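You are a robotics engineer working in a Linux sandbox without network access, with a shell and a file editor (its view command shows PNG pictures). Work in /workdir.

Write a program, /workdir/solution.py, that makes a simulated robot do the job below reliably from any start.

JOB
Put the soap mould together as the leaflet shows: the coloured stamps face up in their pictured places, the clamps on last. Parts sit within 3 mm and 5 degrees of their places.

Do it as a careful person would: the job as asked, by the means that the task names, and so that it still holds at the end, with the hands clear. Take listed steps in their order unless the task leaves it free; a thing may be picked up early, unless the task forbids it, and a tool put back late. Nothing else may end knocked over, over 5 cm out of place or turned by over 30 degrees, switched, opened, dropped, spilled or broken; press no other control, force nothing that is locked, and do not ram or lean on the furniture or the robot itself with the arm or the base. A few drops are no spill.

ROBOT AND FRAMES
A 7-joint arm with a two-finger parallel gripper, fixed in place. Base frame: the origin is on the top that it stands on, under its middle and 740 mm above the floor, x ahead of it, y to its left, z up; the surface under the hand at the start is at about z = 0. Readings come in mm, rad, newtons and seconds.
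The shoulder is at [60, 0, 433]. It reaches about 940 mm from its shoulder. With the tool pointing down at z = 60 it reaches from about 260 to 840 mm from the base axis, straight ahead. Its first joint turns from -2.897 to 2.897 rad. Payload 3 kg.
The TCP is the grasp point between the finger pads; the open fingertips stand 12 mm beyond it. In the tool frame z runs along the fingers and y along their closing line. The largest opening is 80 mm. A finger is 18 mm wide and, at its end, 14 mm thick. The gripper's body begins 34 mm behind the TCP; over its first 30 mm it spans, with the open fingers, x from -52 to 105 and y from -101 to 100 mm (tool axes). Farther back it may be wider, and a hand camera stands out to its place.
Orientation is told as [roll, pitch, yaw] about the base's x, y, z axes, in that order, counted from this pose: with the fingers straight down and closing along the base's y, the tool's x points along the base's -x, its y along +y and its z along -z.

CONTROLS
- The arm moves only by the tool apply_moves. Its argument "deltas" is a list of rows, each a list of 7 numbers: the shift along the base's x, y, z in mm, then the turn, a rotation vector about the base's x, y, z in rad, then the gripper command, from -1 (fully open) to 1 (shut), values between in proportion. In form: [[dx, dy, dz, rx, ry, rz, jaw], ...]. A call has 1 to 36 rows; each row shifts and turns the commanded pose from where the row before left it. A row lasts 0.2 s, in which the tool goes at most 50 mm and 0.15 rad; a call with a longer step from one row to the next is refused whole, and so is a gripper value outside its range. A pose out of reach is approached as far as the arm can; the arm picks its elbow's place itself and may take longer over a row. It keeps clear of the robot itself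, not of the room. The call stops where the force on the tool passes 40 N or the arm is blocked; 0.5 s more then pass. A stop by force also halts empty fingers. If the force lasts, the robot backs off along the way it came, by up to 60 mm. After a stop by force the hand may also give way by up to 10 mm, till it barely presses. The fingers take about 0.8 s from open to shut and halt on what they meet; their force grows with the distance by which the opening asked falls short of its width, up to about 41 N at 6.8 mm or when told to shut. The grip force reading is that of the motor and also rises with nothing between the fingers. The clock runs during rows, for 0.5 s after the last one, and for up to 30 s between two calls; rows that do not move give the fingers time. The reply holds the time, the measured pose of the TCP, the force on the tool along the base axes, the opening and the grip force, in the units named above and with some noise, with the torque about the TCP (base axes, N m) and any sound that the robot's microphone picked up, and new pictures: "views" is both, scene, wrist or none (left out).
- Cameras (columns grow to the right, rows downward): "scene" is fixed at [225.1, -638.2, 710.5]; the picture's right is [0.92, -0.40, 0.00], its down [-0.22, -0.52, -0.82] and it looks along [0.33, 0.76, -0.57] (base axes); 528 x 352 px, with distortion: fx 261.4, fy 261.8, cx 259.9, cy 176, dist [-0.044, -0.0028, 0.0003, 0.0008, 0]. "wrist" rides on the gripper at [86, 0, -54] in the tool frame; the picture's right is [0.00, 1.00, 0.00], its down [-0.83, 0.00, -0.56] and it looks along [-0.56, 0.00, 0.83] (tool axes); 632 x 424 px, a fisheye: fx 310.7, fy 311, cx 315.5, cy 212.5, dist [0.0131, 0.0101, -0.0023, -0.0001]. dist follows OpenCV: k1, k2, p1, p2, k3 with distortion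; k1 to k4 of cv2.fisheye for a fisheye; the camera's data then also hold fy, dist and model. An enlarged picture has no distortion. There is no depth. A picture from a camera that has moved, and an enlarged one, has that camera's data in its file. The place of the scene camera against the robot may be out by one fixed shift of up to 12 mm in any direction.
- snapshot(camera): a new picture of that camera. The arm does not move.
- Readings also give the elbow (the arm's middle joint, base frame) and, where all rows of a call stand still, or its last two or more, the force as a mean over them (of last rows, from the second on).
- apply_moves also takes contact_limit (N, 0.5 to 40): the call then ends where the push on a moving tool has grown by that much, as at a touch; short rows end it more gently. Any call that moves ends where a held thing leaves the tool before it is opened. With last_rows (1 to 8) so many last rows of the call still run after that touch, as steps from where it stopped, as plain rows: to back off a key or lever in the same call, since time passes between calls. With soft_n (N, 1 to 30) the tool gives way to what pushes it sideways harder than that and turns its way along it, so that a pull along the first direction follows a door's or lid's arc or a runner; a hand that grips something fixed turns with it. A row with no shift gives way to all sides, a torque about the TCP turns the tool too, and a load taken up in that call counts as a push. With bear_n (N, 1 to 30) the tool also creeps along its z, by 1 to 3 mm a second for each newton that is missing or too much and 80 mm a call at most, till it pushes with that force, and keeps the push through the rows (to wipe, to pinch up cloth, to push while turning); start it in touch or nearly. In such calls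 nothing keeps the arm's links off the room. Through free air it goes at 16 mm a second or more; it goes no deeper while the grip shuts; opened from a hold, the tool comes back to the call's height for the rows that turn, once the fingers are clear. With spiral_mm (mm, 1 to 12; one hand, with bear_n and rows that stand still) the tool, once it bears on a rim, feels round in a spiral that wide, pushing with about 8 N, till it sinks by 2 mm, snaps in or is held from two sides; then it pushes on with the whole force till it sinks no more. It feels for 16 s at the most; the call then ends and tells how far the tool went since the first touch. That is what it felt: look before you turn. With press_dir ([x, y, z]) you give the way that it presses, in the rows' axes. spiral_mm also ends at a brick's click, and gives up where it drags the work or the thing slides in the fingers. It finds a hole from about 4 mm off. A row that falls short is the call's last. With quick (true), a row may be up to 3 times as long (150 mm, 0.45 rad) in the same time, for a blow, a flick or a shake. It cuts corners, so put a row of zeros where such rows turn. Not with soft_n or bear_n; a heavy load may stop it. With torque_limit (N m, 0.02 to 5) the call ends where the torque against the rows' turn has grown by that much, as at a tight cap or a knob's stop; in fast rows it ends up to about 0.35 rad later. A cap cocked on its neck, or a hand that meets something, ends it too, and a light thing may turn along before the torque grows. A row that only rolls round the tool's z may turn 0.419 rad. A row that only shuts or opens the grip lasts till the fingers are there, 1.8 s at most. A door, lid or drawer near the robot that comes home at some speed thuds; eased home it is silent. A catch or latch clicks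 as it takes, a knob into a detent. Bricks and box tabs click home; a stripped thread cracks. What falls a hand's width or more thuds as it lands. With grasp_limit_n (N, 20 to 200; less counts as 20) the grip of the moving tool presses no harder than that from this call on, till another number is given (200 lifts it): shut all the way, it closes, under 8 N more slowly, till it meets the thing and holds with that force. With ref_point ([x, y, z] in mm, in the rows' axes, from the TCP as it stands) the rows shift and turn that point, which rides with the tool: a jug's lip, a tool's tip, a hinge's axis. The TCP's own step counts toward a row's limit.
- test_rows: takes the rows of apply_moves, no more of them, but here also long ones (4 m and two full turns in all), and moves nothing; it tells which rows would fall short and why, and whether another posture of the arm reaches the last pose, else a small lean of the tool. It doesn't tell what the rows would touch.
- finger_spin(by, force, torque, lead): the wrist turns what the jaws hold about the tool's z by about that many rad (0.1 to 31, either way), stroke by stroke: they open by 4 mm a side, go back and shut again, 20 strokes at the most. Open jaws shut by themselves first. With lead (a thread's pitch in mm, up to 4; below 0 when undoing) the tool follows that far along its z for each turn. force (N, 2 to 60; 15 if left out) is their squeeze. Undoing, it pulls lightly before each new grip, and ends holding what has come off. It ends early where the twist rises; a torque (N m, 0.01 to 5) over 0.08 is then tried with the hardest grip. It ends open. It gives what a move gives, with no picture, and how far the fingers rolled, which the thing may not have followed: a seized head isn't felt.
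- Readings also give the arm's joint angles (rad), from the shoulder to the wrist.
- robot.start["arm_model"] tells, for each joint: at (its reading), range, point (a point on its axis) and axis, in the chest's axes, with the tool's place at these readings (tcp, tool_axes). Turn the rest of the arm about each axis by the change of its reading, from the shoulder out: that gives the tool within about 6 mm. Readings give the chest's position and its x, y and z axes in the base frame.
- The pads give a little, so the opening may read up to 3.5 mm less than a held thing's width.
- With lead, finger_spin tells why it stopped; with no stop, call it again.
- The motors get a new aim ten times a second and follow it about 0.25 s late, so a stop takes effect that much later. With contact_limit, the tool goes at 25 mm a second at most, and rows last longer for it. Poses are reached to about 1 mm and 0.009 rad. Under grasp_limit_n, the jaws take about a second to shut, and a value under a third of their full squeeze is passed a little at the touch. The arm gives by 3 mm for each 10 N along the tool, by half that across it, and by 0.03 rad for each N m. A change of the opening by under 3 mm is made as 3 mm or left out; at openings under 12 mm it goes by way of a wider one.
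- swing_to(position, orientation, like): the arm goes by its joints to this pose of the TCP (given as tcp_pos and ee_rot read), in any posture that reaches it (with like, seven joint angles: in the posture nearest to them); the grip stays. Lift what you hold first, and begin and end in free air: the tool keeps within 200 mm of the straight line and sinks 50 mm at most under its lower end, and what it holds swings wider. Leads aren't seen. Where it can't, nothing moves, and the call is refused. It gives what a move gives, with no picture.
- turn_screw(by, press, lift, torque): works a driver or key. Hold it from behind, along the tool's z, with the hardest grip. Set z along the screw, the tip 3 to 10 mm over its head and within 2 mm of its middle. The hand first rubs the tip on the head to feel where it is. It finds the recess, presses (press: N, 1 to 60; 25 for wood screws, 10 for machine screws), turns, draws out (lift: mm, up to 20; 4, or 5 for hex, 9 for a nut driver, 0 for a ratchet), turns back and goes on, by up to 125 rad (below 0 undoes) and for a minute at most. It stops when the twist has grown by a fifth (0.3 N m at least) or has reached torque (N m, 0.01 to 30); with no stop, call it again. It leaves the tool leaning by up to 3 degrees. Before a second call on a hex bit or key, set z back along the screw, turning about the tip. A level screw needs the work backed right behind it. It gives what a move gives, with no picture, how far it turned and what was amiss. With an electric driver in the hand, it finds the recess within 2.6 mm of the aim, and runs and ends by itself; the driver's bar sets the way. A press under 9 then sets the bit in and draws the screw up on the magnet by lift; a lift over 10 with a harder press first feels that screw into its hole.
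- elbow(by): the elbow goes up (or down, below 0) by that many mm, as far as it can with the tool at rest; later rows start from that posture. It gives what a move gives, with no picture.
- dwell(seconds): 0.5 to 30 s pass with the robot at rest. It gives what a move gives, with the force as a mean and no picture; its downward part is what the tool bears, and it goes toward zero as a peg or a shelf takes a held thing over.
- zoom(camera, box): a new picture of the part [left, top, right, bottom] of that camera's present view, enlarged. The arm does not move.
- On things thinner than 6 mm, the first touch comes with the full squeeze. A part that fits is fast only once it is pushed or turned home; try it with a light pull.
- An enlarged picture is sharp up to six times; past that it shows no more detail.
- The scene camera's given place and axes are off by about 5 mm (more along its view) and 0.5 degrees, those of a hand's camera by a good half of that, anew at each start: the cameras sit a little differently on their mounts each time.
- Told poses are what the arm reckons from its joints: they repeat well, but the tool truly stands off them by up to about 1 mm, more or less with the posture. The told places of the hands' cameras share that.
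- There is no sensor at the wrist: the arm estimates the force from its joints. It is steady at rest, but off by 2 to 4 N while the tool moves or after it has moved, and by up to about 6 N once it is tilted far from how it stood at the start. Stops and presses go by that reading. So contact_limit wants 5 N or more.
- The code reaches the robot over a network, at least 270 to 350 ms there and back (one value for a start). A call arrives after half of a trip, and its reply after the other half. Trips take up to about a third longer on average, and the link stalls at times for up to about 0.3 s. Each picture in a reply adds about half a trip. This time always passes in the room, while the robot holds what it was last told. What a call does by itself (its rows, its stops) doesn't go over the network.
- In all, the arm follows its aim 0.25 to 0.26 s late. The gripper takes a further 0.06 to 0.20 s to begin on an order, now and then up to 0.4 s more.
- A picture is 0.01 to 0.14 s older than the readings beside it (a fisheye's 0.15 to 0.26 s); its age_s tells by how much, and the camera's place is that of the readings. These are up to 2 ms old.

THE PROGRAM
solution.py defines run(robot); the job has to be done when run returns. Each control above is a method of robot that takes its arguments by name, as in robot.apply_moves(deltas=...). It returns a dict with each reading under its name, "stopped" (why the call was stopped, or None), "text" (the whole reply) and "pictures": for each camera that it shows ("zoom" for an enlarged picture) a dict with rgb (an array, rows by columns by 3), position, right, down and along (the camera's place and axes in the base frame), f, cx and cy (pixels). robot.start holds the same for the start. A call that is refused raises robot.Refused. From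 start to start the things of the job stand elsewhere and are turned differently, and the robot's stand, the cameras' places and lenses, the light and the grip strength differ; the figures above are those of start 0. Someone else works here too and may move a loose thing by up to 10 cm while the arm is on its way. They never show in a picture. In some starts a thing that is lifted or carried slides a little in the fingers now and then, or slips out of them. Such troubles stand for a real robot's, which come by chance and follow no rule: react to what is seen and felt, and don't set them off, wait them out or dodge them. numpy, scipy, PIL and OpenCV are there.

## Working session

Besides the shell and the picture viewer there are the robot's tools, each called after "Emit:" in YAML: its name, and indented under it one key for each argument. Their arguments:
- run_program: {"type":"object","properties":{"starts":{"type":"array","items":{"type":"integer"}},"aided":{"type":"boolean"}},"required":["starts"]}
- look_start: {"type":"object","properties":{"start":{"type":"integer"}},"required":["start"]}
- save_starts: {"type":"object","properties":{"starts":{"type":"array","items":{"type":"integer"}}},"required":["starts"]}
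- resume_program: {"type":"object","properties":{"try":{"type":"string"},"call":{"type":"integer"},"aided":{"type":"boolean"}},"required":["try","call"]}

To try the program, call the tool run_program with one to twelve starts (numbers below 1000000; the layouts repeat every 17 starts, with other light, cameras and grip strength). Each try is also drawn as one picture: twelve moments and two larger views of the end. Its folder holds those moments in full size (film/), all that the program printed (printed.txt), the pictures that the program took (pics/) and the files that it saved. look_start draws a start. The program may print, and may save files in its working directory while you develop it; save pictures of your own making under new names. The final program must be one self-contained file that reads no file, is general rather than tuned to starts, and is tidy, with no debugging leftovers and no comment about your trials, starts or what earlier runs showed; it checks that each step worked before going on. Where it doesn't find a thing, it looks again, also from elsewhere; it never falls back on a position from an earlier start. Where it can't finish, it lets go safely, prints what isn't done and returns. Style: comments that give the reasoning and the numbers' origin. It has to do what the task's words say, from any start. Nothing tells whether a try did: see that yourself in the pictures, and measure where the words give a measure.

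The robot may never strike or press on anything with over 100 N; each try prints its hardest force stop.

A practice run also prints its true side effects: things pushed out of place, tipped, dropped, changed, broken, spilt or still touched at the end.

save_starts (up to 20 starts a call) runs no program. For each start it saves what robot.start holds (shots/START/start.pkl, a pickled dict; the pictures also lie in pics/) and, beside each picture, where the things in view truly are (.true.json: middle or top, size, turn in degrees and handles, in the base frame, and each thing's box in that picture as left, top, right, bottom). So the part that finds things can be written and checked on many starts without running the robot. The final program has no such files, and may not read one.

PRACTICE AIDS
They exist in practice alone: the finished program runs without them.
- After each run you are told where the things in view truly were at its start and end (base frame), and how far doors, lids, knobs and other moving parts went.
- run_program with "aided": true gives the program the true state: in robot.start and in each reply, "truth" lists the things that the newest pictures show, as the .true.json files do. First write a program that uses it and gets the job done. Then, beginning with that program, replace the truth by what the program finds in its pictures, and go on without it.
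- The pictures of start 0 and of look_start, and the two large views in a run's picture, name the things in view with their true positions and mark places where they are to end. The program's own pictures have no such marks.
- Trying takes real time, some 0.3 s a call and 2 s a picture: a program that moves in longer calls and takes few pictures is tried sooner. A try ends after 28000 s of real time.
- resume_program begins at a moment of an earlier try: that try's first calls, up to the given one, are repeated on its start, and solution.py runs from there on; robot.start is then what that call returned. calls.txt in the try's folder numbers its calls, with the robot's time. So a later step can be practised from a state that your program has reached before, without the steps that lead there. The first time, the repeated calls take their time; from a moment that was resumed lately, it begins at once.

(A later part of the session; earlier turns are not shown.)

```bash
cd /workdir && cat src/40_plan.py src/50_work.py
```

```text
# ---------------------------------------------------------------- planning grips and ways

TRAVEL_Z = 175.0               # a held part then passes well over the mould and the rests, which are under 80 mm high
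FREE_AIR = 25.0                # mm all round the hand where a swing begins or ends
ROOM_TO_TAKE, ROOM_TO_LEAVE = 9.0, 2.5      # mm between each open finger and the part; seated stamps stand 20 mm apart
# Where it is cramped, the hand makes do with less: (what that costs, mm round the hand, mm beside the part).
CLEARANCES = ((0, 5, ROOM_TO_TAKE), (1.5, 3, 6), (4, 1, 4))


def hand_boxes(opening):
    return finger_boxes(opening) + HAND_BODY + CAMERA_BOX


def lowest(boxes):
    return (boxes.centre[:, 2] - (abs(boxes.axes[:, 2]) * boxes.half).sum(1)).min()


def highest(boxes):
    return (boxes.centre[:, 2] + (abs(boxes.axes[:, 2]) * boxes.half).sum(1)).max()


class Grip:
    """The tool's pose in a part's frame, the width between the pads, how deep they reach, and how awkward it is."""

    def __init__(self, tool, width, bite, cost=0.0):
        self.tool, self.width, self.bite, self.cost = tool, width, bite, cost


@functools.lru_cache(None)
def grips_for(kind):
    """All grips, with their tool poses and costs.  The fingers come over any face, leaning about their closing line."""
    size, grips, axes = SHAPES[kind].size, [], np.eye(3)
    for close, over in itertools.permutations(range(3), 2):
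        if size[close] > FULL_OPENING - 2 * ROOM_TO_TAKE:
            continue
        along = 3 - close - over
        most = max(size[along] / 2 - 8, 0)
        offsets = [s * d for d in (0, 10, 20, 35, 55, 75, 100) if d <= most for s in ((1, -1) if d else (1,))]
        bites = [d for d in (3.2, 5, 6, 10, 14, 20) if d < size[over] and (d > 4 or size[over] < 5)]
        for face, side, lean, offset, bite in itertools.product(
                (1, -1), (1, -1), np.arange(-40, 41, 10) * DEG, offsets, bites):
            z, y = -face * axes[over], side * axes[close]
            x = np.cross(y, z)
            reach = 12 * math.cos(lean) + 9 * abs(math.sin(lean))        # from the TCP to the pad's deepest corner
            tool = pose(offset * axes[along] - (size[over] / 2 - bite + reach) * z - 6 * math.sin(lean) * x,
                        np.c_[x, y, z] @ turn(1, lean))
            # Its weight twists a part out of a grip that is off its middle, shallow or on a pad's corner.
            cost = (abs(offset) / (8 + .2 * most)) ** 1.3 + 12 / bite + (lean / (25 * DEG)) ** 2 + size[close] / 30
            # Only the near end shows how far along itself a plain plank sits in the fingers.
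            if kind not in ('stamp', 'side') and abs(apply(tool, CAMERA_BOX.centre[0])[0]) < size[0] / 2 + 17:
                cost += 3
            grips.append(Grip(tool, size[close], bite, cost))
    return grips, np.array([grip.tool for grip in grips]), np.array([grip.cost for grip in grips])


class Way:
    """Tool poses from a working pose out into free air, and the arm's posture at the last."""

    def __init__(self, poses, joints):
        self.poses, self.joints = poses, joints


class Target:
    """Where a part is to go: into a place, turned as one of its seats, or (without a place) on to the table."""

    def __init__(self, seat, place=None):
        self.seat, self.place = seat, place
        self.depth, self.drop = (place.rims[0], max(place.drop, 0)) if place else (0, 0)

    @property
    def pose(self):
        return self.place.holder.pose @ self.seat if self.place else self.seat


def targets_in(place):
    return [Target(seat, place) for seat in place.seats]


class Plan:
    def __init__(self, part, grip, opening, target, fetch, cost):
        self.part, self.grip, self.opening, self.target, self.fetch, self.cost = part, grip, opening, target, fetch, cost


class Planner:
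    def __init__(self, model, room, mount):
        self.model, self.room, self.mount = model, room, mount      # mount: the camera in the tool's frame

    def obstacles(self, *left_out):
        return boxes_of(self.room.without(*left_out)) + STAND + FOOT + self.room.walls

    @staticmethod
    def fits(hand, tool, obstacles, margin):
        placed = hand.at(tool)
        return lowest(placed) > .6 and placed.gap(obstacles, margin + 1) > margin

    def way_out(self, tool, hand, load, rise, obstacles, margin):
        """Rises by at least `rise`, then goes on into free air at the travel height: upright if it can, else aslant."""
        joints = self.model.solve(tool)
        if joints is None:
            return None
        body, bearing = hand + load, polar(tool[:3, 3])[1]
        hang = tool[2, 3] - lowest(body.at(tool))
        climb = np.array([0, 0, max(TRAVEL_Z, hang + 125, tool[2, 3] + rise + 20) - tool[2, 3]])
        asides = [turn(2, bearing + angle * DEG) @ [length, 0, 0] for length in (70, 140) for angle in (0, 180, -50, 50, -100, 100)]
        for first, aside, level in ([(rise + 20, aside, 0) for aside in [np.zeros(3)] + asides[:2]]
                                    + [(rise, aside, level) for level in (0, .6) for aside in asides]):
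            up = np.array([0, 0, min(first, climb[2] - 10)])
            poses = [tool] + [shifted(tool, offset) for offset in [up] + [up + level * aside] * (level > 0) + [climb + aside]]
            if body.at(poses[-1]).gap(obstacles, FREE_AIR + 1) < FREE_AIR:
                continue
            steps = [p for a, b in zip(poses, poses[1:]) for p in between(a, b, 20)]
            if not all(self.fits(hand, p, obstacles, margin) for p in steps):
                continue
            if not all(load.at(p).gap(obstacles, 1) > .5 for p in steps if p[2, 3] - tool[2, 3] >= rise):
                continue
            posture = joints
            for step in steps[1::2] + poses[-1:]:
                posture = None if posture is None else self.model.solve(step, posture)
            # The robot swings only to and from postures with the elbow well up.
            plain = None if posture is None else self.model.solve(poses[-1])
            if plain is not None and abs(plain[2]) < .4:
                return Way(poses, plain)
        return None

    def bring(self, part, grip, target, obstacles, slack=0.0):
        """The way out from the target, along which the part is brought; it may be let go higher by the slack."""
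        hand, high = hand_boxes(grip.width + 2 * ROOM_TO_LEAVE), target.drop + slack
        tool, margin = shifted(target.pose @ grip.tool, [0, 0, high]), .5 if target.place or slack else 10
        if not self.fits(hand, tool, obstacles, margin):
            return None
        return self.way_out(tool, hand, part.shape.boxes.at(inverse(grip.tool)),
                            max(target.depth + 8 - high, grip.bite + 5), obstacles, margin)

    def plan(self, part, targets, refused=(), closing=None, effort=40):
        """The handiest grip that takes the part from where it is to one of the targets, or None.

        If the fingers are round the part already, `closing` gives their closing line in its frame.
        """
        grips, tools, costs = grips_for(part.kind)
        obstacles, rise, ranked = self.obstacles(part), self.rise_for(part), []
        for n, target in enumerate(targets):
            ends = [frame @ tools for frame in (part.pose, target.pose)]
            # The tool points down more than sideways, and its fingers close about level.
            good = np.all([(end[:, 2, 2] < -.3) & (abs(end[:, 2, 1]) < .5) for end in ends], 0)
            good &= closing is None or tools[:, :3, 1] @ closing > .9
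            total = costs + sum(self._strain(end) for end in ends)
            for grip in refused:        # grips like one that has failed come last
                total += 4 * (abs(tools - grip.tool) < [.2, .2, .2, 12]).all((1, 2))
            ranked += [(total[k], k, n) for k in np.flatnonzero(good)]
        ranked.sort()
        hopeless = set()
        for loss, margin, beside in CLEARANCES:
            fetches, tried = {}, 0
            for cost, k, n in ranked:
                grip, target = grips[k], targets[n]
                if (k, n) in hopeless or fetches.get(k, True) is None:
                    continue
                hand, tool = hand_boxes(grip.width + 2 * beside), part.pose @ grip.tool
                if (not self.fits(hand, tool, obstacles, margin) or self.model.solve(tool) is None
                        or part.shape.hull.at(inverse(grip.tool)).gap(HAND_BODY + CAMERA_BOX, 6) < 5):
                    fetches[k] = None
                elif not self.bring(part, grip, target, obstacles):
                    hopeless.add((k, n))
                else:
                    fetches[k] = self.way_out(tool, hand, part.shape.boxes.at(inverse(grip.tool)),
                                              max(rise, grip.bite + 5), obstacles, margin)
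                    if fetches[k]:
                        return Plan(part, grip, grip.width + 2 * beside, target, fetches[k], cost + loss)
                    tried += 1
                    if tried > effort:
                        break
        return None

    def slides(self, thing, lengths):
        """The level shifts, of these lengths, by which the thing can slide without meeting anything."""
        obstacles = self.obstacles(thing)
        least = min(thing.hull.gap(obstacles, 5), 4) - .5
        for bearing in np.arange(0, 360, 20) * DEG:
            for length in range(5, max(lengths) + 1, 5):
                shift = turn(2, bearing) @ [length, 0, 0]
                moved = thing.hull.at(pose(shift))
                if moved.gap(obstacles, 5) < least or inside(self.room.outline, moved.centre[0]) < 60:
                    break
                if length in lengths:
                    yield shift

    def grip_cost(self, part, frame):
        """What the handiest grip that has ample room would cost, were the part to lie so."""
        grips, tools, costs = grips_for(part.kind)
        tools, obstacles = frame @ tools, self.obstacles(part)
        total = np.where((tools[:, 2, 2] < -.3) & (abs(tools[:, 2, 1]) < .5), costs + self._strain(tools), np.inf)
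        for k in np.argsort(total)[:60]:
            hand = hand_boxes(grips[k].width + 2 * ROOM_TO_TAKE)
            if self.fits(hand, tools[k], obstacles, 10) and self.model.solve(tools[k]) is not None:
                return total[k]
        return 30 - part.shape.hull.at(shifted(frame, [0, 0, 30])).gap(obstacles, 100) / 10

    def touch(self, thing, shift):
        """The way for the shut fingertips to a spot on the thing's top, from which they can draw it by the shift; or None.

        The hand comes down where the drawing will end, and slides in from there: so it gets under the robot's plate.
        """
        hand, obstacles, up = hand_boxes(0), self.obstacles(thing), abs(thing.pose[2, :3]).argmax()
        tools, costs = [], []
        for spot, yaw, lean in itertools.product(itertools.product((0., -.25, .25, -.43, .43), repeat=2), np.arange(0, 360, 15) * DEG,
                                                 np.array([0, 15, -15, 30, -30, 45, 51, 57]) * DEG):
            offset = thing.pose[:3, :3] @ (np.insert(spot, up, np.sign(thing.pose[2, up]) / 2) * thing.shape.size)
            tool = tool_pose(thing.pose[:3, 3] + offset + [0, 0, 3], yaw, lean)
            tools.append(nudged(tool, [9 * np.sign(round(tool[2, 0], 3)), 0, -12, 0, 0, 0]))      # the pads' lowest edge
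            costs.append(8 * math.hypot(*spot) + (lean / (30 * DEG)) ** 2)
        for margin, k in itertools.product((4, 0), np.argsort(costs + self._strain(np.array(tools)))):
            if all(self.fits(hand, shifted(tools[k], part * shift - [0, 0, 3 * (part > 0)]), obstacles, margin)
                   for part in np.linspace(0, 1, 6)) and self.model.solve(tools[k]) is not None:
                way = self.way_out(shifted(tools[k], shift), hand, Boxes(), 12, obstacles, 3)
                if way:
                    return Way([tools[k]] * 2 + way.poses, way.joints)
        return None

    def free_spots(self, part, rotations):
        """Targets on the emptiest handy patch of the table, for the part turned in these ways."""
        obstacles = self.obstacles(part)
        need = max(part.shape.size[0] / 2 + 30, 125)

        def worth(spot):
            gap = min(Boxes([*spot[:2], 40], np.eye(3), [1, 1, 60]).gap(obstacles, need), inside(self.room.outline, spot))
            return gap - abs(polar(spot)[0] - 480) / 20 - np.linalg.norm(spot[:2] - part.pose[:2, 3]) / 100

        spot = max((from_polar(radius, bearing * DEG, 0) for radius in range(330, 700, 45) for bearing in range(-110, 111, 5)),
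                   key=worth)
        return [Target(pose(spot + [0, 0, abs(rotation[2]) @ part.shape.size / 2],
                            turn(2, polar(spot)[1] + quarter * math.pi / 2) @ rotation))
                for rotation in rotations for quarter in range(4)]

    def resting_places(self, part, rotations):
        """Targets where the part stays as it is put.  A divider on its edge does so only in a slot."""
        size = part.shape.size
        if size[1] > THIN or abs(rotations[0][2, 1]) > .5:
            return self.free_spots(part, rotations)
        seats = [(rest, pose((0, y, SLOT_FLOOR - 10 + abs(rotation[2]) @ size / 2), half @ rotation))
                 for rest in self.room.things for y, thickness in SLOTS.get(rest.kind, ()) if thickness == size[1]
                 for rotation in rotations for half in HALF_TURNS[::3]]
        return [Target(seat, Place(rest, part.kind, [seat], rims=((SLOT_DEPTH,), .5))) for rest, seat in seats]

    def vantage(self, points, height, twists, aside):
        """A reachable tool pose and posture from which the camera sees the points from about so far up and aside."""
        middle = points.mean(0)
        radius, bearing = polar(middle)
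        obstacles, screens = self.obstacles(), boxes_of(self.room.all('leaflet')) + STAND + FOOT
        trials = []
        for (rank, twist), pitch, out, back, up in itertools.product(
                enumerate(twists), (25, 12, 38, 0, -15), (0, 60, -60, 120, -120, 200, -200), (0, 50, 100), (0, 60, 140)):
            tool = tool_pose((0, 0, 0), bearing + twist * DEG, pitch * DEG)
            eye = (from_polar(radius + out, bearing, middle[2] + height + up)
                   - turn(2, bearing + twist * DEG) @ [aside + back, 0, 0])
            tool[:3, 3] = eye - tool[:3, :3] @ self.mount[:3, 3]
            x, y, z = apply(inverse(tool @ self.mount), points).T
            # The picture reaches 39 degrees up; from 15 degrees down the fingers are in it.
            seen = (abs(np.arctan2(x, z)) < 50 * DEG) & (abs(np.arctan2(y, z) + 10 * DEG) < 26 * DEG)
            cost = np.linalg.norm(eye - middle) / 40 + 12 * (1 - seen.mean()) + .5 * rank + abs(pitch - 20) / 60
            trials.append((cost + self._strain(tool[None])[0] / 2, tool, eye))
        best = None
        for cost, tool, eye in sorted(trials, key=lambda trial: trial[0])[:400]:
            if best and cost > best[0]:
                break
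            cost += 12 * screens.hide(eye, points).mean()
            body = hand_boxes(FULL_OPENING).at(tool)
            if (not best or cost < best[0]) and lowest(body) > 125 and body.gap(obstacles, 31) > 30:
                joints = self.model.solve(tool)
                if joints is not None and abs(joints[2]) < .5:
                    best = cost, tool, joints
        return best and best[1:]

    def swing_is_clear(self, start, end, body, obstacles, floor, margin):
        """Follows the straight way between two postures."""
        for part in np.linspace(0, 1, 3 + int(abs(end - start).max() / .08))[1:-1]:
            placed = body.at(self.model.forward(start + part * (end - start))[0])
            if lowest(placed) < floor or placed.gap(obstacles, margin + 1) < margin:
                return False
        return True

    @staticmethod
    def _strain(tools):
        """What it costs the arm to hold the tool so.

        It likes its wrist 300 to 730 mm out, the last joint off its stops and the tool within 50 degrees of upright.
        """
        wrist = tools[:, :2, 3] - 250 * tools[:, :2, 2] - SHOULDER[:2]
        radius = np.linalg.norm(wrist, axis=1)
        twist = wrap(np.arctan2(-tools[:, 0, 1], tools[:, 1, 1]) - np.arctan2(wrist[:, 1], wrist[:, 0]) - 45 * DEG)
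        return (np.maximum(0, 300 - radius) / 25 + np.maximum(0, radius - 730) / 15
                + np.maximum(0, abs(twist) - 145 * DEG) / (10 * DEG)
                + 3 * (1 + tools[:, 2, 2]) + 30 * np.maximum(0, tools[:, 2, 2] + .64) ** 2)

    def rise_for(self, part):
        """How far the part must go straight up to be clear of what it stands in or beside."""
        near = [thing for thing in self.room.without(part) if thing.kind != 'leaflet' and part.hull.gap(thing.hull, 9) < 4]
        return max([0] + [highest(thing.hull) - lowest(part.hull) for thing in near]) + 6


# ---------------------------------------------------------------- the hand and its eye

TOUCH = 9.0            # N: above the force reading's own wander, and too little to harm anything
SINK = .3              # mm a row while feeling for a touch
HOVER = 7.0            # mm between a held part and its seat's rim while both are measured
SURE = .45             # the least share of its edges that a part shows from close by


class Trouble(Exception):
    """A step did not work out; the part is tried afresh."""


class Hand:
    """Looks, travels and keeps track of what the fingers hold."""

    def __init__(self, robot):
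        self.robot, self.arm = robot, Arm(robot)
        self.camera, self.room = Camera(), Room()
        mount = inverse(self.arm.pose) @ View(robot.start['pictures']['wrist'], self.camera).told
        self.planner = Planner(self.arm.model, self.room, mount)
        self.held, self.grip = None, None
        self.way = None                  # the way out, while the hand is down among the things
        self.lost = {}                   # by kind and colour, where to look first for a part that is lost
        self.held_at = None              # where the held part was last known to be in the fingers

    def _view(self, picture):
        # The fingers are drawn a little large, but not towards each other, where a held part's edges are.
        return View(picture, self.camera, (finger_boxes(self.arm.width + 7).grown(2) + HAND_BODY).at(self.arm.pose))

    def look(self):
        return self._view(NOTE(self.robot.snapshot(camera='wrist'))['pictures']['wrist'])

    def enlarge(self, view, points):
        """An enlarged picture of the part of the view that holds these points, by six times at most."""
        height, width = view.rgb.shape[:2]
        pixels = view.project(points)
        half = np.clip(np.ptp(pixels, axis=0).max() / 2 + 14, width / 12, height / 2 - 1)
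        middle = np.clip((pixels.min(0) + pixels.max(0)) / 2, half, np.array([width, height]) - half)
        box = [int(value) for value in (*(middle - half), *(middle + half))]
        return self._view(self.robot.zoom(camera='wrist', box=box)['pictures']['zoom'])

    def look_at(self, points, height, twists=(0, 180, 90, -90), aside=0):
        vantage = self.planner.vantage(points, height, twists, aside)
        if not vantage:
            raise Trouble('no place to look from')
        self.travel(*vantage)
        return self.look()

    def body(self):
        hand = hand_boxes(self.arm.width)
        return hand + self.held.shape.hull.at(self.held.local) if self.held else hand

    def travel(self, target, joints):
        """Swings to a pose in free air: directly, or else by way of higher ones."""
        arm = self.arm

        def aloft(tool):
            radius, bearing = polar(tool[:3, 3])
            high = pose(from_polar(np.clip(radius, 400, 600), bearing, 420), tool[:3, :3])
            return high, arm.model.solve(high)

        self.withdraw()
        obstacles = self.planner.obstacles(self.held)
        # The robot refuses a long swing out of a cramped or flipped posture, but takes it in short parts.
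        # Those keep to the way that was checked, so they need less room.
        for stride, floor, margin in ((7, 95, 12), (.5, 95, 12), (.5, 20, 5)):
            here, there = aloft(arm.pose), aloft(target)
            halfway = aloft(arm.model.forward((arm.joints + joints) / 2)[0])
            for via in ([], [halfway], [there], [here], [here, halfway, there]):
                stops = via + [(target, joints)]
                postures = [arm.joints] + [posture for _, posture in stops]
                if all(posture is not None for posture in postures) and all(
                        self.planner.swing_is_clear(a, b, self.body(), obstacles, floor, margin) for a, b in zip(postures, postures[1:])):
                    try:
                        for stop in stops:
                            self.check(arm.swing(*stop, stride))
                        return
                    except self.robot.Refused:
                        LOG('  refused', stride, arm.joints, stop[1], arm.pose[:3, 3], stop[0][:3, 3])
            up = shifted(arm.aim, [0, 0, max(0, 300 - arm.aim[2, 3])])
            out = pose([*aloft(up)[0][:2, 3], up[2, 3]], up[:3, :3])
            for path in ([up, out], [out]):
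                steps = [step for a, b in zip([arm.aim] + path, path) for step in between(a, b, 20)]
                if all(self.body().at(step).gap(obstacles, 6) > 5 for step in steps):
                    arm.move(*path)
                    self.check()
                    break
        raise Trouble('no clear way')

    def check(self, stopped=None):
        """Raises the trouble, if the last move was stopped or has lost what the fingers held."""
        part, here = self.held, self.arm.pose[:3, 3]
        if part and self.arm.width < self.grip.width - min(4, self.grip.width / 2):
            self.held = None
            self.forget(part)
            if np.linalg.norm((here - self.held_at)[:2]) > 150:
                self.lost[part.kind, part.colour] += [self.held_at, (self.held_at + here) / 2]
            self.arm.set_opening(self.grip.width + 2 * ROOM_TO_LEAVE)
            raise Trouble(f'the {part.name} slipped out')
        self.held_at = here
        if stopped:
            raise Trouble(stopped)

    def forget(self, part):
        self.lost[part.kind, part.colour] = [part.pose[:3, 3]]
        part.ride(None)
        self.room.things, self.room.forgotten = self.room.without(part), self.room.forgotten[-5:] + [part]

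    def descend(self, way):
        """Comes down a way from free air to its last corner, slowly once the fingers are near the things."""
        self.travel(way.poses[-1], way.joints)
        self.way = way
        self.check(self.arm.move(*way.poses[-2:0:-1], step=14))

    def withdraw(self):
        """Goes straight up from wherever the hand is, and on along the way out."""
        way, self.way = self.way, None
        if way:
            rise = way.poses[1][2, 3] - self.arm.aim[2, 3]
            if rise > 1:
                self.check(self.arm.move(shifted(self.arm.aim, [0, 0, rise]), step=9))
            self.check(self.arm.move(*way.poses[2:]))

    def settle_on(self, target):
        """The arm ignores turns under half a degree, so it comes to the pose from a wider turn and from above."""
        aside = pose(target[:3, 3] + [0, 0, 4], turn(2, 1.5 * DEG) @ target[:3, :3])
        self.check(self.arm.move(aside, aside, target, target, step=12))

    def feel_down(self, tool, sway=.65, lever=np.inf):
        """Sinks slowly to the pose, circling about it, till something bears.  Returns why it was stopped, or None.

        The arm ignores steps under 1 mm: only with a step sideways does it sink by less, and so touch softly.
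        Wider circles, and turns that move the end of a lever as much, find a groove that is not quite where it was seen.
        """
        heights = np.arange(self.arm.aim[2, 3] - tool[2, 3], 0, -SINK)
        angles = np.arange(len(heights)) * 2 * math.asin(min(.6 / sway, .9))
        circles = [pose(tool[:3, 3] + [sway * math.cos(angle), sway * math.sin(angle), height],
                        turn(2, sway / lever * math.sin(.6 * angle)) @ tool[:3, :3]) for angle, height in zip(angles, heights)]
        stopped = self.arm.follow(circles + [tool], contact_limit=TOUCH)
        self.check()
        return stopped
```

```bash
cd /workdir && sed -n 1,270p src/60_parts.py
```

```text
# ---------------------------------------------------------------- finding, taking and seating parts

# The tries at a rim: mm of circling, and mm aside along and across the part in case the pictures mislead.
# Circles of 1.3 mm find a groove from 2 mm off; wider ones press too hard on its walls.
TRIES = ((.8, 0, 0), (1.3, 0, 0), (1.3, 1.5, 0), (1.3, -1.5, 0), (1.3, 0, 1.3), (1.3, 0, -1.3))
PECK = 7.5             # mm under a rim at which a picture tells whether a part has passed it
SEATED = .55           # a seated part shows about 0.8 of its edges, an empty seat under 0.4 of them
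UPRIGHT = [np.eye(3)]
ON_END = [turn(1, -math.pi / 2), turn(1, math.pi / 2)]


class Assembler(Hand):
    def __init__(self, robot):
        super().__init__(robot)
        self.base = Thing('base', np.eye(4))
        self.steps = leaflet_steps(self.base)
        self.places = [place for step in self.steps for place in step]

    # ------------------------------------------------------------ finding

    def survey(self):
        """Looks over the table from two rings of poses, 400 mm up, and learns how the camera sits."""
        arm, room, views = self.arm, self.room, []
        room.things = []
        self.check(arm.move(shifted(arm.aim, [0, 0, max(0, 400 - arm.aim[2, 3])]), step=40))
        for radius, pitch, bearings in ((360, 38, (85, 50, 17, -17, -50, -85)), (560, 16, (-60, -25, 10, 45, 78))):
            for bearing in bearings:
                tool = tool_pose(from_polar(radius, bearing * DEG, 400), bearing * DEG, pitch * DEG)
                self.travel(tool, arm.model.solve(tool))
                views.append(self.look())
        self.camera.table = table_colour(views)
        room.find_table(views)
        room.scan(views, SHOULDER, 1050, FAMILIES[:2])
        if not room.all('base'):
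            self.search('base')
        base = self.base
        base.pose = room.all('base')[0].pose
        corners = apply(base.pose, base.shape.corners())
        close = [self.look_at(apply(base.pose, .7 * base.shape.corners()), 290, [twist]) for twist in (-90, 0, 90, 180)]
        room.things = room.without(*room.all('base'))
        agreed = calibrate(base, close + [sketch.view for sketch in best_sketches(corners, room.sketch(views), 3)], room.things)
        LOG(f'cal {agreed:.2f}', base.pose[:3, 3], TW(np.eye(4), self.camera.offset))
        if agreed < .5:
            raise Trouble('the views of the base disagree')
        room.things = [base]
        DUMP('survey', self, *views, *close)
        room.scan(views + close, SHOULDER, 1050)
        LOG('  lacks', [colour or kinds[0] for kinds, colour in FAMILIES if room.lacks(kinds, colour)])

    def examine(self, points, height):
        """Looks at the points from two sides, and brings the room up to date round them.  Returns the views."""
        views, tall = [], max(0, np.ptp(points[:, 2]) - 80)      # what stands tall shows best from beside
        for twists, aside in (((0, 180), 0), ((90, -90), 70)):
            with contextlib.suppress(Trouble):
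                views.append(self.look_at(points, height, twists, aside + tall))
        if views:
            DUMP('examine', self, *views)
            for thing in self.room.review(views):
                LOG('  gone', thing.name, thing.pose[:3, 3])
                self.forget(thing)
            self.room.scan(views, points.mean(0), 430, focus=90)
        return views

    def search(self, kind, colour=None):
        """Looks for such a thing: where one was lost, at its rest, and then all over the table."""
        room = self.room
        first = self.lost.pop((kind, colour), []) + [rest.pose[:3, 3] for rest in room.all(REST_OF.get(kind))]
        spots = [from_polar(radius, bearing * DEG, 0) for radius, step in ((260, 55), (490, 31), (720, 22))
                 for bearing in range(-110, 111, step)]
        spots.sort(key=lambda spot: np.linalg.norm(spot - (first or [SHOULDER])[0]))
        for spot in first + [spot for spot in spots if inside(room.outline, spot) > 40]:
            self.examine(np.array([[x, y, 0] for x in (-90, 90) for y in (-90, 90)]) + [*spot[:2], 10], 270)
            if room.loose(kind, colour):
                return
        raise Trouble(f'no {colour or kind} is to be seen')

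    def inspect(self, part):
        """Finds the part anew from close by, and returns it as it then appears."""
        room = self.room
        self.forget(part)
        views = self.examine(apply(part.pose, part.shape.corners(12)), 220)
        seen = min(room.loose(part.kind, part.colour), default=None,
                   key=lambda thing: np.linalg.norm(thing.pose[:3, 3] - part.pose[:3, 3]))
        if not seen or np.linalg.norm(seen.pose[:3, 3] - part.pose[:3, 3]) > 40:
            raise Trouble(f'the {part.name} is not where it was')
        if seen.kind == 'stamp':
            # On edge, its motif cannot be read; it is then taken to be turned as before.
            seen.pose = max((seen.pose @ pose(rotation=half) for half in HALF_TURNS),
                            key=lambda frame: np.trace(frame[:3, :3].T @ part.pose[:3, :3]))
            if abs(seen.pose[2, 2]) > .6:
                close = self.enlarge(views[-1], apply(seen.pose, seen.shape.corners()))
                refine(seen, views + [close], room.without(seen), (2, 1))
                turn_to_motif(seen, close)
        LOG(f'  inspect {seen.score:.2f}', seen.pose[:3, 3], 'up', seen.pose[2, :3], TW(part.pose, seen.pose))
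        TRUE(self, seen)
        return seen

    # ------------------------------------------------------------ taking

    def drag(self, thing, shifts, force):
        """Draws a thing along the table under the shut fingertips, by the first of the shifts that the hand has room for."""
        arm = self.arm
        shift, way = next(((shift, way) for shift in shifts[:8] if (way := self.planner.touch(thing, shift))), (None, None))
        if not way:
            raise Trouble(f'the {thing.name} cannot be reached')
        LOG('  drag', shift, way.poses[0][:3, 3], way.poses[0][:3, 2])
        arm.set_opening(0)
        self.descend(way)
        if not self.feel_down(shifted(arm.aim, [0, 0, -9])):
            raise Trouble(f'the fingertips did not meet the {thing.name}')
        start = arm.pose[:3, 3]
        LOG('  touched', start, arm.force, arm.reply['stopped'])
        stopped = arm.follow([arm.aim] * 6 + between(arm.aim, shifted(arm.aim, shift), 5), bear_n=force, press_dir=[0, 0, -1])
        LOG('  dragged', arm.pose[:3, 3], arm.force, stopped, arm.reply['text'][-300:])
        arm.aim = arm.pose
        thing.pose = shifted(thing.pose, (arm.pose[:3, 3] - start) * [1, 1, 0])
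        self.withdraw()

    def make_room(self):
        """Slides the base out if the mould would meet the robot's plate, by less than the 50 mm that count as out of place."""
        def gap(frame):
            return min(SHAPES[place.kind].hull.at(shifted(frame @ place.seats[0], [0, 0, 30])).gap(STAND) for place in self.places)

        base, home = self.base, self.base.pose
        for _ in range(3):
            if gap(base.pose) > 3:
                return
            with contextlib.suppress(Trouble):
                shifts = [shift for shift in self.planner.slides(base, range(10, 41, 10))
                          if np.linalg.norm(base.pose[:3, 3] + shift - home[:3, 3]) < 42]
                self.drag(base, sorted(shifts, key=lambda shift: -gap(shifted(base.pose, shift))), 20)
            self.find_base()

    def pick(self, plan):
        arm, part, grip = self.arm, plan.part, plan.grip
        arm.opening = plan.opening
        self.descend(plan.fetch)
        before, view = part.pose, self.look()
        DUMP('near', self, view)
        # From straight above, a wide search may take one edge for another; so it is the last resort.
        for reaches in ((1.6, 1), (5, 2.5, 1.2)):
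            score = refine(part, [view], self.room.without(part), reaches)
            LOG(f'  near {score:.2f}', TW(before, part.pose))
            if score > SURE:
                break
            part.pose = before
        else:
            raise Trouble(f'the {part.name} is not under the hand')
        tool = part.pose @ grip.tool
        tool[2, 3] += max(0, .6 - lowest(finger_boxes(arm.opening).at(tool)))
        self.settle_on(shifted(tool, [0, 0, min(grip.bite + 8, arm.aim[2, 3] - tool[2, 3])]))
        stopped = arm.move(tool, step=3, contact_limit=TOUCH + 3)
        if stopped and arm.pose[2, 3] - tool[2, 3] > 2:
            raise Trouble(f'the fingers met something on the way to the {part.name}: {stopped}')
        self.grasp(plan)

    def grasp(self, plan):
        arm, part, grip = self.arm, plan.part, plan.grip
        arm.set_opening(0)
        LOG('  width', arm.width)
        # The pads give, so the opening reads up to 3.5 mm under the part's width.
        if not -min(3.6, grip.width / 2) < arm.width - grip.width < 1.5:
            arm.set_opening(plan.opening)
            raise Trouble(f'the fingers missed the {part.name}')
        self.held, self.grip, self.held_at = part, grip, arm.pose[:3, 3]
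        part.ride(arm)
        self.withdraw()

    # ------------------------------------------------------------ measuring

    def measure_held(self, view, doubt=False):
        """Finds the part in the fingers, where it may have slid or turned between the pads.

        Only its edges count, since its colour is lost in the hand's shadow.
        """
        held, others = self.held, self.room.without(self.held)
        across = abs(held.local[1, :3]) > .7

        def trial(shift, sink, pivot, reach):
            thing = Thing(held.kind, self.arm.pose @ pose((shift, 0, sink), turn(1, pivot * DEG)) @ held.local, held.colour)
            unknown = Unknown(thing, 'local', np.r_[np.where(across, .7, reach * .6), np.where(across, reach / 100, .008)])
            probes = fit([thing], [view], [unknown], others, [r for r in (5, 2, 1) if r <= reach])
            return agreement(thing, probes), thing

        DUMP('held', self, view)
        score, best = trial(0, 0, 0, 2)
        LOG(f'  held {score:.2f}', TW(held.pose, best.pose))
        if doubt or score < .72:
            # Another hold has to be possible, and the further it is from the last, the better it has to explain the picture.
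            for shift, sink, pivot in itertools.product((0, -7, 7, -15, 15), (0, 6), (0, -8, 8, -20, 20)):
                other, thing = trial(shift, sink, pivot, 5)
                change = twist_between(held.pose, thing.pose)
                other -= .03 + .007 * np.linalg.norm(change[:3]) + .2 * np.linalg.norm(change[3:])
                if other > score and lowest(thing.hull) > -3 and thing.boxes.gap(boxes_of(others), 0) > -3:
                    score, best = other, thing
            LOG(f'  held again {score:.2f}', TW(held.pose, best.pose))
        held.pose = best.pose
        TRUE(self, held)
        return score

    def measure(self, holder, view, reaches):
        """Fits the base (or a rest) and all that is seated on it to one picture, and returns each one's agreement."""
        seated = [thing for thing in self.room.things if thing.carrier is holder]
        unknowns = [Unknown(holder, 'local', [reaches[0] / 2, reaches[0] / 2, .7, .002, .002, reaches[0] / 400])]
        unknowns[0].prior = pose([*holder.pose[:2, 3], holder.shape.size[2] / 2], turn(2, yaw_of(holder.pose)))
        for thing in seated:
            unknowns.append(Unknown(thing, 'local', [.3, .3, .15, .004, .001, .003]))
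            unknowns[-1].prior = self.seat_of(thing)
        probes = fit([holder] + seated, [view], unknowns, self.room.without(holder, *seated), reaches)
        SAVE(view, probes)
        return {thing: agreement(thing, probes) for thing in [holder] + seated}

    def seat_of(self, part):
        """The pose, in the base's frame, of the part's place, turned the way the part is."""
        place = next(place for place in self.places if place.part is part)
        return min(place.seats, key=lambda seat: np.linalg.norm(twist_between(seat, part.local)[3:]))

    def locate(self, holder, view):
        """Whether the view shows the holder about where it was.  A poor fit may have taken a groove for an edge, and is tried from beside."""
        before, best = holder.pose, (.42, holder.pose)
        for x, y in ((0, 0), (0, 6), (0, -6), (6, 0), (-6, 0)):
            holder.pose = nudged(before, [x, y, 0, 0, 0, 0])
            best = max(best, (self.measure(holder, view, (6, 3, 1.5))[holder], holder.pose), key=lambda trial: trial[0])
            if best[0] > .55:
                break
        holder.pose = best[1]
        LOG(f'  locate {best[0]:.2f}', x, y, TW(before, holder.pose))
        return best[1] is not before

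    def find_base(self):
        room, base = self.room, self.base
        views = [self.look_at(apply(base.pose, base.shape.corners()), 380, twists) for twists in ((0, 180), (90, -90))]
        things = room.things
        room.things = [thing for thing in things if thing is not base and thing.carrier is not base]
        room.scan(views, base.pose[:3, 3], 300, FAMILIES[1:2])
        LOG('  found base', room.all('base') and TW(base.pose, room.all('base')[0].pose))
        base.pose = (room.all('base') + [base])[0].pose
        room.things = things
        for view in views:
            self.locate(base, view)

    @staticmethod
    def misfit(part, target):
        """How far the part's lower corners stand above, and beside, where they belong."""
        meant = apply(target.pose, part.shape.corners())
        off = (apply(part.pose, part.shape.corners()) - meant)[meant[:, 2] < target.pose[2, 3]]
        return off[:, 2].max(), np.linalg.norm(off[:, :2], axis=1).max()

    # ------------------------------------------------------------ putting

    def bring(self, target):
        """Carries the held part down to just over the target, checking both on the way."""
        part = self.held

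        def find_way():
            return self.planner.bring(part, self.grip, target, self.planner.obstacles(part), 1.5 if target.place else 5)

        way = find_way()
        if not way:
            raise Trouble(f'the {part.name} cannot be brought there in this grip')
        self.travel(way.poses[-1], way.joints)
        view = self.look()
        if self.measure_held(view) < .45 and target.place:
            raise Trouble(f'the {part.name} has shifted in the fingers')
        self.grip = Grip(inverse(part.local), self.grip.width, self.grip.bite)
        if target.place and not self.locate(target.place.holder, view):
            self.find_base()
            raise Trouble(f'the {target.place.holder.name} is not where it was')
```

```bash
cd /workdir && sed -n 271,530p src/60_parts.py; cat src/90_job.py src/95_debug.py
```

```text
        way = find_way()
        if not way:
            raise Trouble(f'the {part.name} has slid too far in the fingers')
        self.way = way
        self.check(self.arm.move(*way.poses[:0:-1], step=14))

    def lower(self, tool):
        """Goes down till the held part stands on the table, which it should do at this pose."""
        if not self.arm.move(shifted(tool, [0, 0, 3]), step=2.5, contact_limit=TOUCH):
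            self.feel_down(shifted(tool, [0, 0, -10]))
        self.check()

    def insert(self, target, sway, along, across):
        """One try at lowering the held part past the rims of its place.  Where it catches, it is lifted again."""
        part, place, arm = self.held, target.place, self.arm

        def tool(height, along=0, across=0):
            return shifted(nudged(target.pose, [along, across, 0, 0, 0, 0]) @ inverse(part.local), [0, 0, height])

        def lies_under(height, doubt=False):
            view = self.look()
            self.measure_held(view, doubt)
            score = self.measure(place.holder, view, (3, 1.5, .9))[place.holder]
            above, beside = self.misfit(part, target)
            LOG(f'  try {sway, along, across} base {score:.2f} above {above:.1f}/{height:.1f} beside {beside:.1f}', TW(target.pose, part.pose), arm.reply['stopped'] and 'stop', arm.force)
            return above < height and beside < 3

        self.settle_on(tool(place.rims[0] + HOVER))
        lies_under(np.inf, doubt=sway > TRIES[0][0])
        if np.linalg.norm(twist_between(self.grip.tool, inverse(part.local))[3:]) > 7 * DEG:
            raise Trouble(f'the {part.name} has turned in the fingers')
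        self.settle_on(tool(place.rims[0] + 4))
        for rim in place.rims:
            end = max(rim - PECK, place.drop)
            if not arm.move(tool(rim + 1.5), step=2.5, contact_limit=TOUCH):
                self.feel_down(tool(end, along, across), sway, part.shape.size[0] / 2)
            self.check()
            if not lies_under(max((rim + end) / 2, 1.8)):
                break
        else:
            if end == place.drop:
                return True
            arm.move(tool(place.drop), step=2.5, contact_limit=TOUCH)
            self.check()
            if lies_under(place.drop + 4):
                return True
        self.check(arm.move(shifted(arm.aim, [0, 0, max(2, tool(place.rims[0] + 3)[2, 3] - arm.aim[2, 3])]), step=8))
        return False

    def let_go(self):
        part = self.held
        part.ride(None)
        self.held, part.free = None, True
        self.arm.set_opening(self.grip.width + 2 * ROOM_TO_LEAVE)

    def put(self, target):
        """Brings the held part to the target and opens the fingers there."""
        part = self.held
        self.bring(target)
        if not target.place:
            self.lower(target.pose @ inverse(part.local))
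        elif not any(self.insert(target, *manner) for manner in TRIES):
            raise Trouble(f'the {part.name} does not go in')
        self.let_go()
        part.pose = pose([*part.pose[:2, 3], target.pose[2, 3]], target.pose[:3, :3])

    def seat(self, target):
        """Puts the held part into its place in the mould, and makes sure that it sits there."""
        target.place.tried = target
        self.put(target)
        self.check(self.arm.move(shifted(self.arm.aim, [0, 0, self.way.poses[1][2, 3] - self.arm.aim[2, 3]]), step=9))
        seated = self.confirm(target, self.look())
        self.withdraw()
        if not seated:
            raise Trouble(f'the {target.place.name} does not sit in its place')

    def first_handy(self, targets):
        """One of the targets to which the held part can be brought."""
        obstacles = self.planner.obstacles(self.held)
        return next((target for target in self.room.random.permutation(targets)
                     if self.planner.bring(self.held, self.grip, target, obstacles, 1.5)), None)

    def regrip(self, spot, place):
        """Stands the held divider on the table and takes it anew, as suits the place, without letting it fall over.

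        That also levels it, and tells how deep it is in the fingers, which pictures of so thin a thing hardly do.
        """
        part, arm = self.held, self.arm
        self.put(spot)
        plan = self.planner.plan(part, targets_in(place), closing=self.grip.tool[:3, 1])
        if not plan:
            self.grasp(Plan(part, self.grip, arm.opening, spot, self.way, 0))
            raise Trouble(f'the {part.name} cannot be taken better')
        tool = part.pose @ plan.grip.tool
        # The hand rights itself early on its way along the divider, so that it clears the divider's top.
        arm.move(pose(.7 * arm.aim[:3, 3] + .3 * tool[:3, 3], tool[:3, :3]), tool, step=4, contact_limit=TOUCH)
        self.way = plan.fetch
        self.grasp(plan)
        return plan

    def confirm(self, target, view):
        """Whether the picture shows a part sitting at the target.  If so, its place counts as filled."""
        DUMP('confirm', self, view)
        self.measure(self.base, view, (4, 2, 1))
        place = target.place
        part = Thing(place.kind, target.pose, place.colour)
        # The sigmas are those of a part within its play.
        unknown = Unknown(part, 'local', [.4, .4, .4, .006, .003, .004])
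        others = [thing for thing in self.room.things if thing.carrier or thing.hull.gap(part.hull, 0) > -3]
        score = agreement(part, fit([part], [view], [unknown], others, (2, 1)))
        LOG(f'  confirm {part.name} {score:.2f} above/beside', np.array(self.misfit(part, target)))
        TRUE(self, part)
        if score > SEATED and max(self.misfit(part, target)) < 2.5:
            part.ride(self.base)
            place.part, self.room.things = part, others + [part]
        return place.part is part

    def audit(self):
        """Looks into the mould from two sides.  A place whose part is in sight but not borne out counts as empty again."""
        base, scores = self.base, []
        for twists in ((0, 180), (90, -90)):
            view = self.look_at(apply(base.pose, .75 * base.shape.corners() + [0, 0, 20]), 240, twists)
            DUMP('audit', self, view)
            if not self.locate(base, view):
                self.find_base()
                raise Trouble('the base is not where it was')
            scores.append(self.measure(base, view, (3, 1.5, .9)))
        LOG('  audit', *[f'{p.name[:6]} {scores[0][p.part]:.2f}/{scores[1][p.part]:.2f}' for p in self.places if p.part])
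        for place in self.places:
            if place.part and 0 < max(score[place.part] for score in scores) < SURE:
                place.tried = Target(self.seat_of(place.part), place)
                self.forget(place.part)
                place.part = None

    # ------------------------------------------------------------ one place

    def choose(self, place, refused):
        """Finds a loose part for the place from close by; of two, the handier."""
        if not self.room.loose(place.kind, place.colour):
            self.search(place.kind, place.colour)
        parts = self.room.loose(place.kind, place.colour)
        if len(parts) > 1:
            plans = [self.planner.plan(part, targets_in(place), refused) for part in parts]
            parts = [parts[np.argmin([plan.cost if plan else np.inf for plan in plans])]]
        return self.inspect(parts[0])

    def plan_for(self, part, place, refused):
        """A plan that seats the part, or else brings it to where a better grip can be had; or None."""
        planner, frame, spots = self.planner, part.pose, []
        plan = planner.plan(part, targets_in(place), refused)
        if plan and (plan.grip.cost < 2 or place.eased):
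            return plan
        for spot in planner.free_spots(part, UPRIGHT):
            part.pose = spot.pose
            better = planner.plan(part, targets_in(place), refused)
            if better and (not plan or better.grip.cost < plan.grip.cost - 1):
                spots.append(spot)
        part.pose = frame
        # No one grip brings a plank from its flat side to its edge: it is first stood on its end.
        return planner.plan(part, spots, refused) or plan or planner.plan(part, planner.resting_places(part, ON_END), refused)

    def advance(self, place, refused):
        """Seats a part in the place, or else moves one to where it can be taken better."""
        planner = self.planner
        self.withdraw()
        if self.held and self.grip.width < THIN:
            spot = self.first_handy(planner.free_spots(self.held, UPRIGHT))
            if spot:
                return self.seat(self.regrip(spot, place).target)
        self.put_away()
        if place.tried:
            # The part may have dropped in after all; the search by colour would miss wood on wood.
            target, place.tried = place.tried, None
            if self.confirm(target, self.look_at(apply(target.pose, SHAPES[place.kind].corners(30)), 190)):
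                return
        part = self.choose(place, refused)
        plan = self.plan_for(part, place, refused)
        if not plan:
            shifts = sorted(planner.slides(part, (30, 60, 90, 130)),
                            key=lambda shift: planner.grip_cost(part, shifted(part.pose, shift)) + np.linalg.norm(shift) / 40)
            return self.drag(part, shifts, 8)
        LOG(f'  plan {plan.cost:.1f}', 'seat' if plan.target.place is place else 'aside', plan.grip.tool[:3, 3], f'lean {np.degrees(np.arccos(-(part.pose @ plan.grip.tool)[2, 2])):.0f} bite', plan.grip.bite)
        refused.append(plan.grip)
        self.pick(plan)
        if plan.target.place is place:
            self.seat(plan.target)
        elif plan.grip.width < THIN and not plan.target.place:
            self.seat(self.regrip(plan.target, place).target)
        else:
            self.put(plan.target)
            refused.clear()
            place.eased = plan.target.pose[2, 2] > .5

    def put_away(self):
        """Frees the hand: what it holds is put where it will stay, as nearly as can be the way up it is."""
        self.withdraw()
        if self.held:
            ways = sorted((turn(0, flip) @ way for way in WAYS_UP for flip in (0, math.pi)), key=lambda way: -way[2] @ self.held.pose[2, :3])
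            targets = (self.first_handy(self.planner.resting_places(self.held, [way])) for way in ways)
            target = next(filter(None, targets), None)
            if not target:
                raise Trouble(f'there is nowhere to put the {self.held.name}')
            self.put(target)
            self.withdraw()
        self.arm.set_opening(FULL_OPENING)

    def release(self):
        """Ends with the hand empty and clear of everything."""
        for _ in range(3):
            with self.attempt('freeing the hand'):
                return self.put_away()
        # What cannot be put away is set down where it is.
        arm = self.arm
        if self.held:
            arm.move(shifted(arm.aim, [0, 0, -lowest(self.body().at(arm.pose))]), step=2.5, contact_limit=TOUCH)
            self.let_go()
        arm.move(shifted(arm.aim, [0, 0, max(0, TRAVEL_Z - arm.aim[2, 3])]), step=9, contact_limit=2 * TOUCH)

    @contextlib.contextmanager
    def attempt(self, what):
        try:
            yield
        except (Trouble, self.robot.Refused) as trouble:
            print(f'{what}: {trouble}')

    def fill(self, place, tries=12):
        refused = []
        for _ in range(tries):
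            if not place.part:
                with self.attempt(place.name):
                    self.advance(place, refused)
        return place.part

    def assemble(self):
        """Works through the leaflet.  After each step the whole mould is looked over, and what is amiss is done again."""
        for _ in range(3):
            with self.attempt('survey'):
                self.survey()
                self.make_room()
                break
        else:
            return
        for step in self.steps:
            for _ in range(3):
                due = self.places[:self.places.index(step[-1]) + 1]
                for place in due:
                    place.part or LOG(place.name, f"t={self.arm.reply['t']:.0f}")
                    if not self.fill(place):
                        return
                with self.attempt('looking the mould over'):
                    self.audit()
                if all(place.part for place in due):
                    break
            else:
                return


def run(robot):
    assembler = Assembler(robot)
    try:
        assembler.assemble()
    finally:
        assembler.release()
    missing = [place.name for place in assembler.places if not place.part]
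    print('Not done: ' + ', '.join(missing) if missing else 'The mould is together.')


np.set_printoptions(precision=1,suppress=True,linewidth=170)
_L=[]; VERBOSE=0
def LOG(*a):
    _L.append(' '.join(str(x) for x in a)); open('log.txt','a').write(_L[-1]+'\n')
_print=print
def print(*a):
    LOG('!!',*a); _print(str(' '.join(map(str,a)))[:110])
def TW(a,b): return twist_between(a,b)*[1,1,1,57.3,57.3,57.3]
_N=[0]
def SAVE(view,probes,k=1.5):
    im=cv2.resize(view.rgb,None,fx=k,fy=k,interpolation=cv2.INTER_CUBIC)
    for p in probes:
        if p.view is view:
            for q,a in zip(view.project(apply(p.thing.pose,p.points)),p.agreed):
                cv2.circle(im,tuple(int(round(((x+.5)*k-.5)*8)) for x in q),8,(0,255,0) if a>.25 else (255,0,0),-1,cv2.LINE_AA,3)
    _N[0]+=1; cv2.imwrite(f'm{_N[0]}.jpg',im[...,::-1]); _L and open('log.txt','a').write(f'[m{_N[0]}]')
import pickle
_D=[0]
def DUMP(tag,a,*views):
    T=a.room.things; _D[0]+=1
    pickle.dump(dict(tag=tag,things=[(t.kind,t.colour,t.pose,None if t.carrier is None else 'base' if t.carrier is a.base else 'arm') for t in T],
        places=[T.index(p.part) if p.part in T else -1 for p in a.places],offset=a.camera.offset,table=a.camera.table,pose=a.arm.pose,aim=a.arm.aim,way=a.way and vars(a.way),width=a.arm.width,
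        joints=a.arm.joints,grip=a.grip and dict(vars(a.grip)),outline=a.room.outline,walls=vars(a.room.walls),start={k:v for k,v in a.robot.start.items() if k!='pictures'},mount=a.planner.mount,
        views=[({**v.lens,'rgb':cv2.imencode('.png',v.rgb)[1]},vars(v.screen)) for v in views]),open(f'd{_D[0]}.pkl','wb'))
    open('log.txt','a').write(f'[d{_D[0]}]')
_T=[None]
def NOTE(r):
    if r.get('truth') and r.get('pictures'): _T[0]=r['truth']
    if 'thud' in r.get('text','') or r.get('sound'): LOG('  SOUND',r.get('sound'),r['t'])
    if r.get('stopped') and 'as much as was asked' not in r['stopped']: LOG('  STOP',r['stopped'][:90],np.array(r['tcp_pos']))
    return r
def TRUE(a,part):
    c=[t for t in _T[0] or [] if part.name.split()[0] in t['name'].replace('mould ','').replace('dark ','') or part.kind in t['name'] and not part.colour]
    if c:
        t=min(c,key=lambda t:np.linalg.norm(t['centre']-part.pose[:3,3])); d=(t['centre']-part.pose[:3,3])@part.pose[:3,:3]
        LOG('    true-est',d,f"tilt {t.get('tilt',0)} est {np.degrees(np.arccos(min(1,abs(part.pose[2,2])))):.1f}")
```

```bash
cd /workdir && ./build.sh && python -c "import ast;ast.parse(open('solution.py').read())" && cat tmp/lg.sh tmp/live.py tmp/callof.py tmp/ed.py tmp/sd.py; cat tmp/job.py | tail -40
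```

```text
#!/bin/bash
# lg.sh RUN PATTERN [N]: compact log from the first line matching PATTERN
sed -e 's/\[m[0-9]*\]//g' -e 's/  */ /g' -e 's/\[ /[/g' -e 's/ \]/]/g' -e 's/-0\. /0 /g' -e 's/\. / /g' /workdir/runs/$1/log.txt | awk -v p="$2" '$0~p{f=1} f' | head -${3:-40} | cut -c1-150
# live(robot,'RUN/dN') -> an Assembler in the dumped state, for resume_program jobs
def live(robot,path):
    s=pickle.load(open('/workdir/runs/'+path+'.pkl','rb')); robot.start={**s['start'],**robot.start}
    a=Assembler(robot); a.camera.offset=s['offset']; a.camera.table=s['table']; a.room.outline=s['outline']; a.room.walls=Boxes(**s['walls'])
    T=a.room.things=[Thing(k,p,c) for k,c,p,_ in s['things']]; k=T.index(a.room.all('base')[0]); a.base.pose=T[k].pose; T[k]=a.base
    for t,(_,_,_,c) in zip(T,s['things']):
        if c: t.ride(a.base if c=='base' else a.arm)
        if c=='arm': a.held=t; a.arm.opening=0; a.held_at=a.arm.pose[:3,3]
    for p,i in zip(a.places,s['places']): p.part=T[i] if i>=0 else None
    if s['grip']: a.grip=Grip.__new__(Grip); vars(a.grip).update(s['grip'])
    if not a.held: a.arm.opening=a.arm.width
    if 'aim' in s: a.arm.aim=s['aim']; a.way=s['way'] and Way(**s['way'])
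    return a
# callof.py RUN d.. : the call that took the dump's last view
import pickle,sys,glob,json,numpy as np
R='/workdir/runs/'+sys.argv[1]
calls=[l.split()[0] for l in open(R+'/calls.txt') if 'snapshot' in l or 'zoom' in l]
pics=[json.load(open(f)) for f in sorted(glob.glob(R+'/pics/*.json'),key=lambda f:int(f.split('/')[-1].split('_')[0])) if 'true' not in f and '/000_' not in f]
calls=calls[len(calls)-len(pics):]
for d in sys.argv[2:]:
    s=pickle.load(open(f'{R}/d{d}.pkl','rb')); l=s['views'][-1][0]
    print(d,s['tag'],[c for c,p in zip(calls,pics) if np.allclose(p['position'],l['position'],atol=.051) and np.allclose(p['down'],l['down'],atol=2e-4)])
def sub(path,a,b):
    path='/workdir/src/'+path; s=open(path).read(); assert s.count(a)>=1,(path,a[:60]); open(path,'w').write(s.replace(a,b))
def between(path,a,b,new):
    "replaces from the start of a up to (not including) b; b=None means to the end"
    path='/workdir/src/'+path; s=open(path).read(); i=s.index(a); j=len(s) if b is None else s.index(b,i+1); open(path,'w').write(s[:i]+new+s[j:])
# sd.py run d1 d2 ... : show the dumps with the model's edges (as stored), k=scale
exec(open('/workdir/tmp/dev.py').read())
ims=[]; k=float(os.environ.get('K',1.25))
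for d in sys.argv[2:]:
    a,vs=restore(f'runs/{sys.argv[1]}/d{d}'); v=vs[int(os.environ.get('V',0))]
    im=cv2.resize(v.rgb,None,fx=k,fy=k,interpolation=cv2.INTER_CUBIC)
    if not os.environ.get('RAW'):
      for t in a.room.things:
        p=EdgeProbe(t,v,boxes_of(a.room.without(t)),1)
        if p.count:
            for q in p.pixels: cv2.circle(im,tuple(int(round(((x+.5)*k-.5)*8)) for x in q),8,(0,255,0) if t is a.held else (0,0,255),-1,cv2.LINE_AA,3)
    cv2.putText(im,f'{d} {a.tag}',(3,14),0,.5,(255,255,0),1); ims.append(im)
savemont(ims,min(len(ims),int(os.environ.get('C',2))))
# live(robot,'RUN/dN') -> an Assembler in the dumped state, for resume_program jobs
def live(robot,path):
    s=pickle.load(open('/workdir/runs/'+path+'.pkl','rb')); robot.start={**s['start'],**robot.start}
    a=Assembler(robot); a.camera.offset=s['offset']; a.camera.table=s['table']; a.room.outline=s['outline']; a.room.walls=Boxes(**s['walls'])
    T=a.room.things=[Thing(k,p,c) for k,c,p,_ in s['things']]; k=T.index(a.room.all('base')[0]); a.base.pose=T[k].pose; T[k]=a.base
    for t,(_,_,_,c) in zip(T,s['things']):
        if c: t.ride(a.base if c=='base' else a.arm)
        if c=='arm': a.held=t; a.arm.opening=0; a.held_at=a.arm.pose[:3,3]
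    for p,i in zip(a.places,s['places']): p.part=T[i] if i>=0 else None
    if s['grip']: a.grip=Grip.__new__(Grip); vars(a.grip).update(s['grip'])
    if not a.held: a.arm.opening=a.arm.width
    if 'aim' in s: a.arm.aim=s['aim']; a.way=s['way'] and Way(**s['way'])
    return a
def run(robot):
    a=live(robot,'024_start106/d2'); arm=a.arm; arm.opening=0
    def where():
        a.look(); return np.array([t['centre'] for t in _T[0] if 'yellow' in t['name']][0],float),[t['yaw'] for t in _T[0] if 'yellow' in t['name']][0]
    p=np.array([362,-15,6.]); 
    for lean,force,sh,step in ((0,8,(0,-40),5),(51,8,(-30,0),5),(51,0,(30,0),3),(51,16,(-30,0),2),(51,4,(30,0),2)):
        t=tool_pose(p*[1,1,0]+[0,0,14],180*DEG if lean else 0,-0*DEG)
        t=tool_pose(p*[1,1,0]+[0,0,14],0,lean*DEG); t=nudged(t,[9*np.sign(round(t[2,0],3)),0,-12,0,0,0]); up=shifted(t,[0,0,170])
        a.travel(up,arm.model.solve(up)); arm.move(shifted(t,[0,0,20]),t,step=14); a.feel_down(shifted(t,[0,0,-9])); s=arm.pose[:3,3]
        if force: st=arm.follow([arm.aim]*6+between(arm.aim,shifted(arm.aim,[*sh,0]),step),bear_n=force,press_dir=[0,0,-1]); arm.aim=arm.pose
        else: st=arm.move(shifted(arm.aim,[0,0,-1.5]),shifted(arm.aim,[*sh,-1.5]),step=step)
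        e=arm.pose[:3,3]; f=arm.force; arm.move(shifted(arm.aim,[0,0,120])); q,y=where()
        LOG('TEST',lean,force,'hand',e-s,'stamp',q-p,y,f,st); p=q
```

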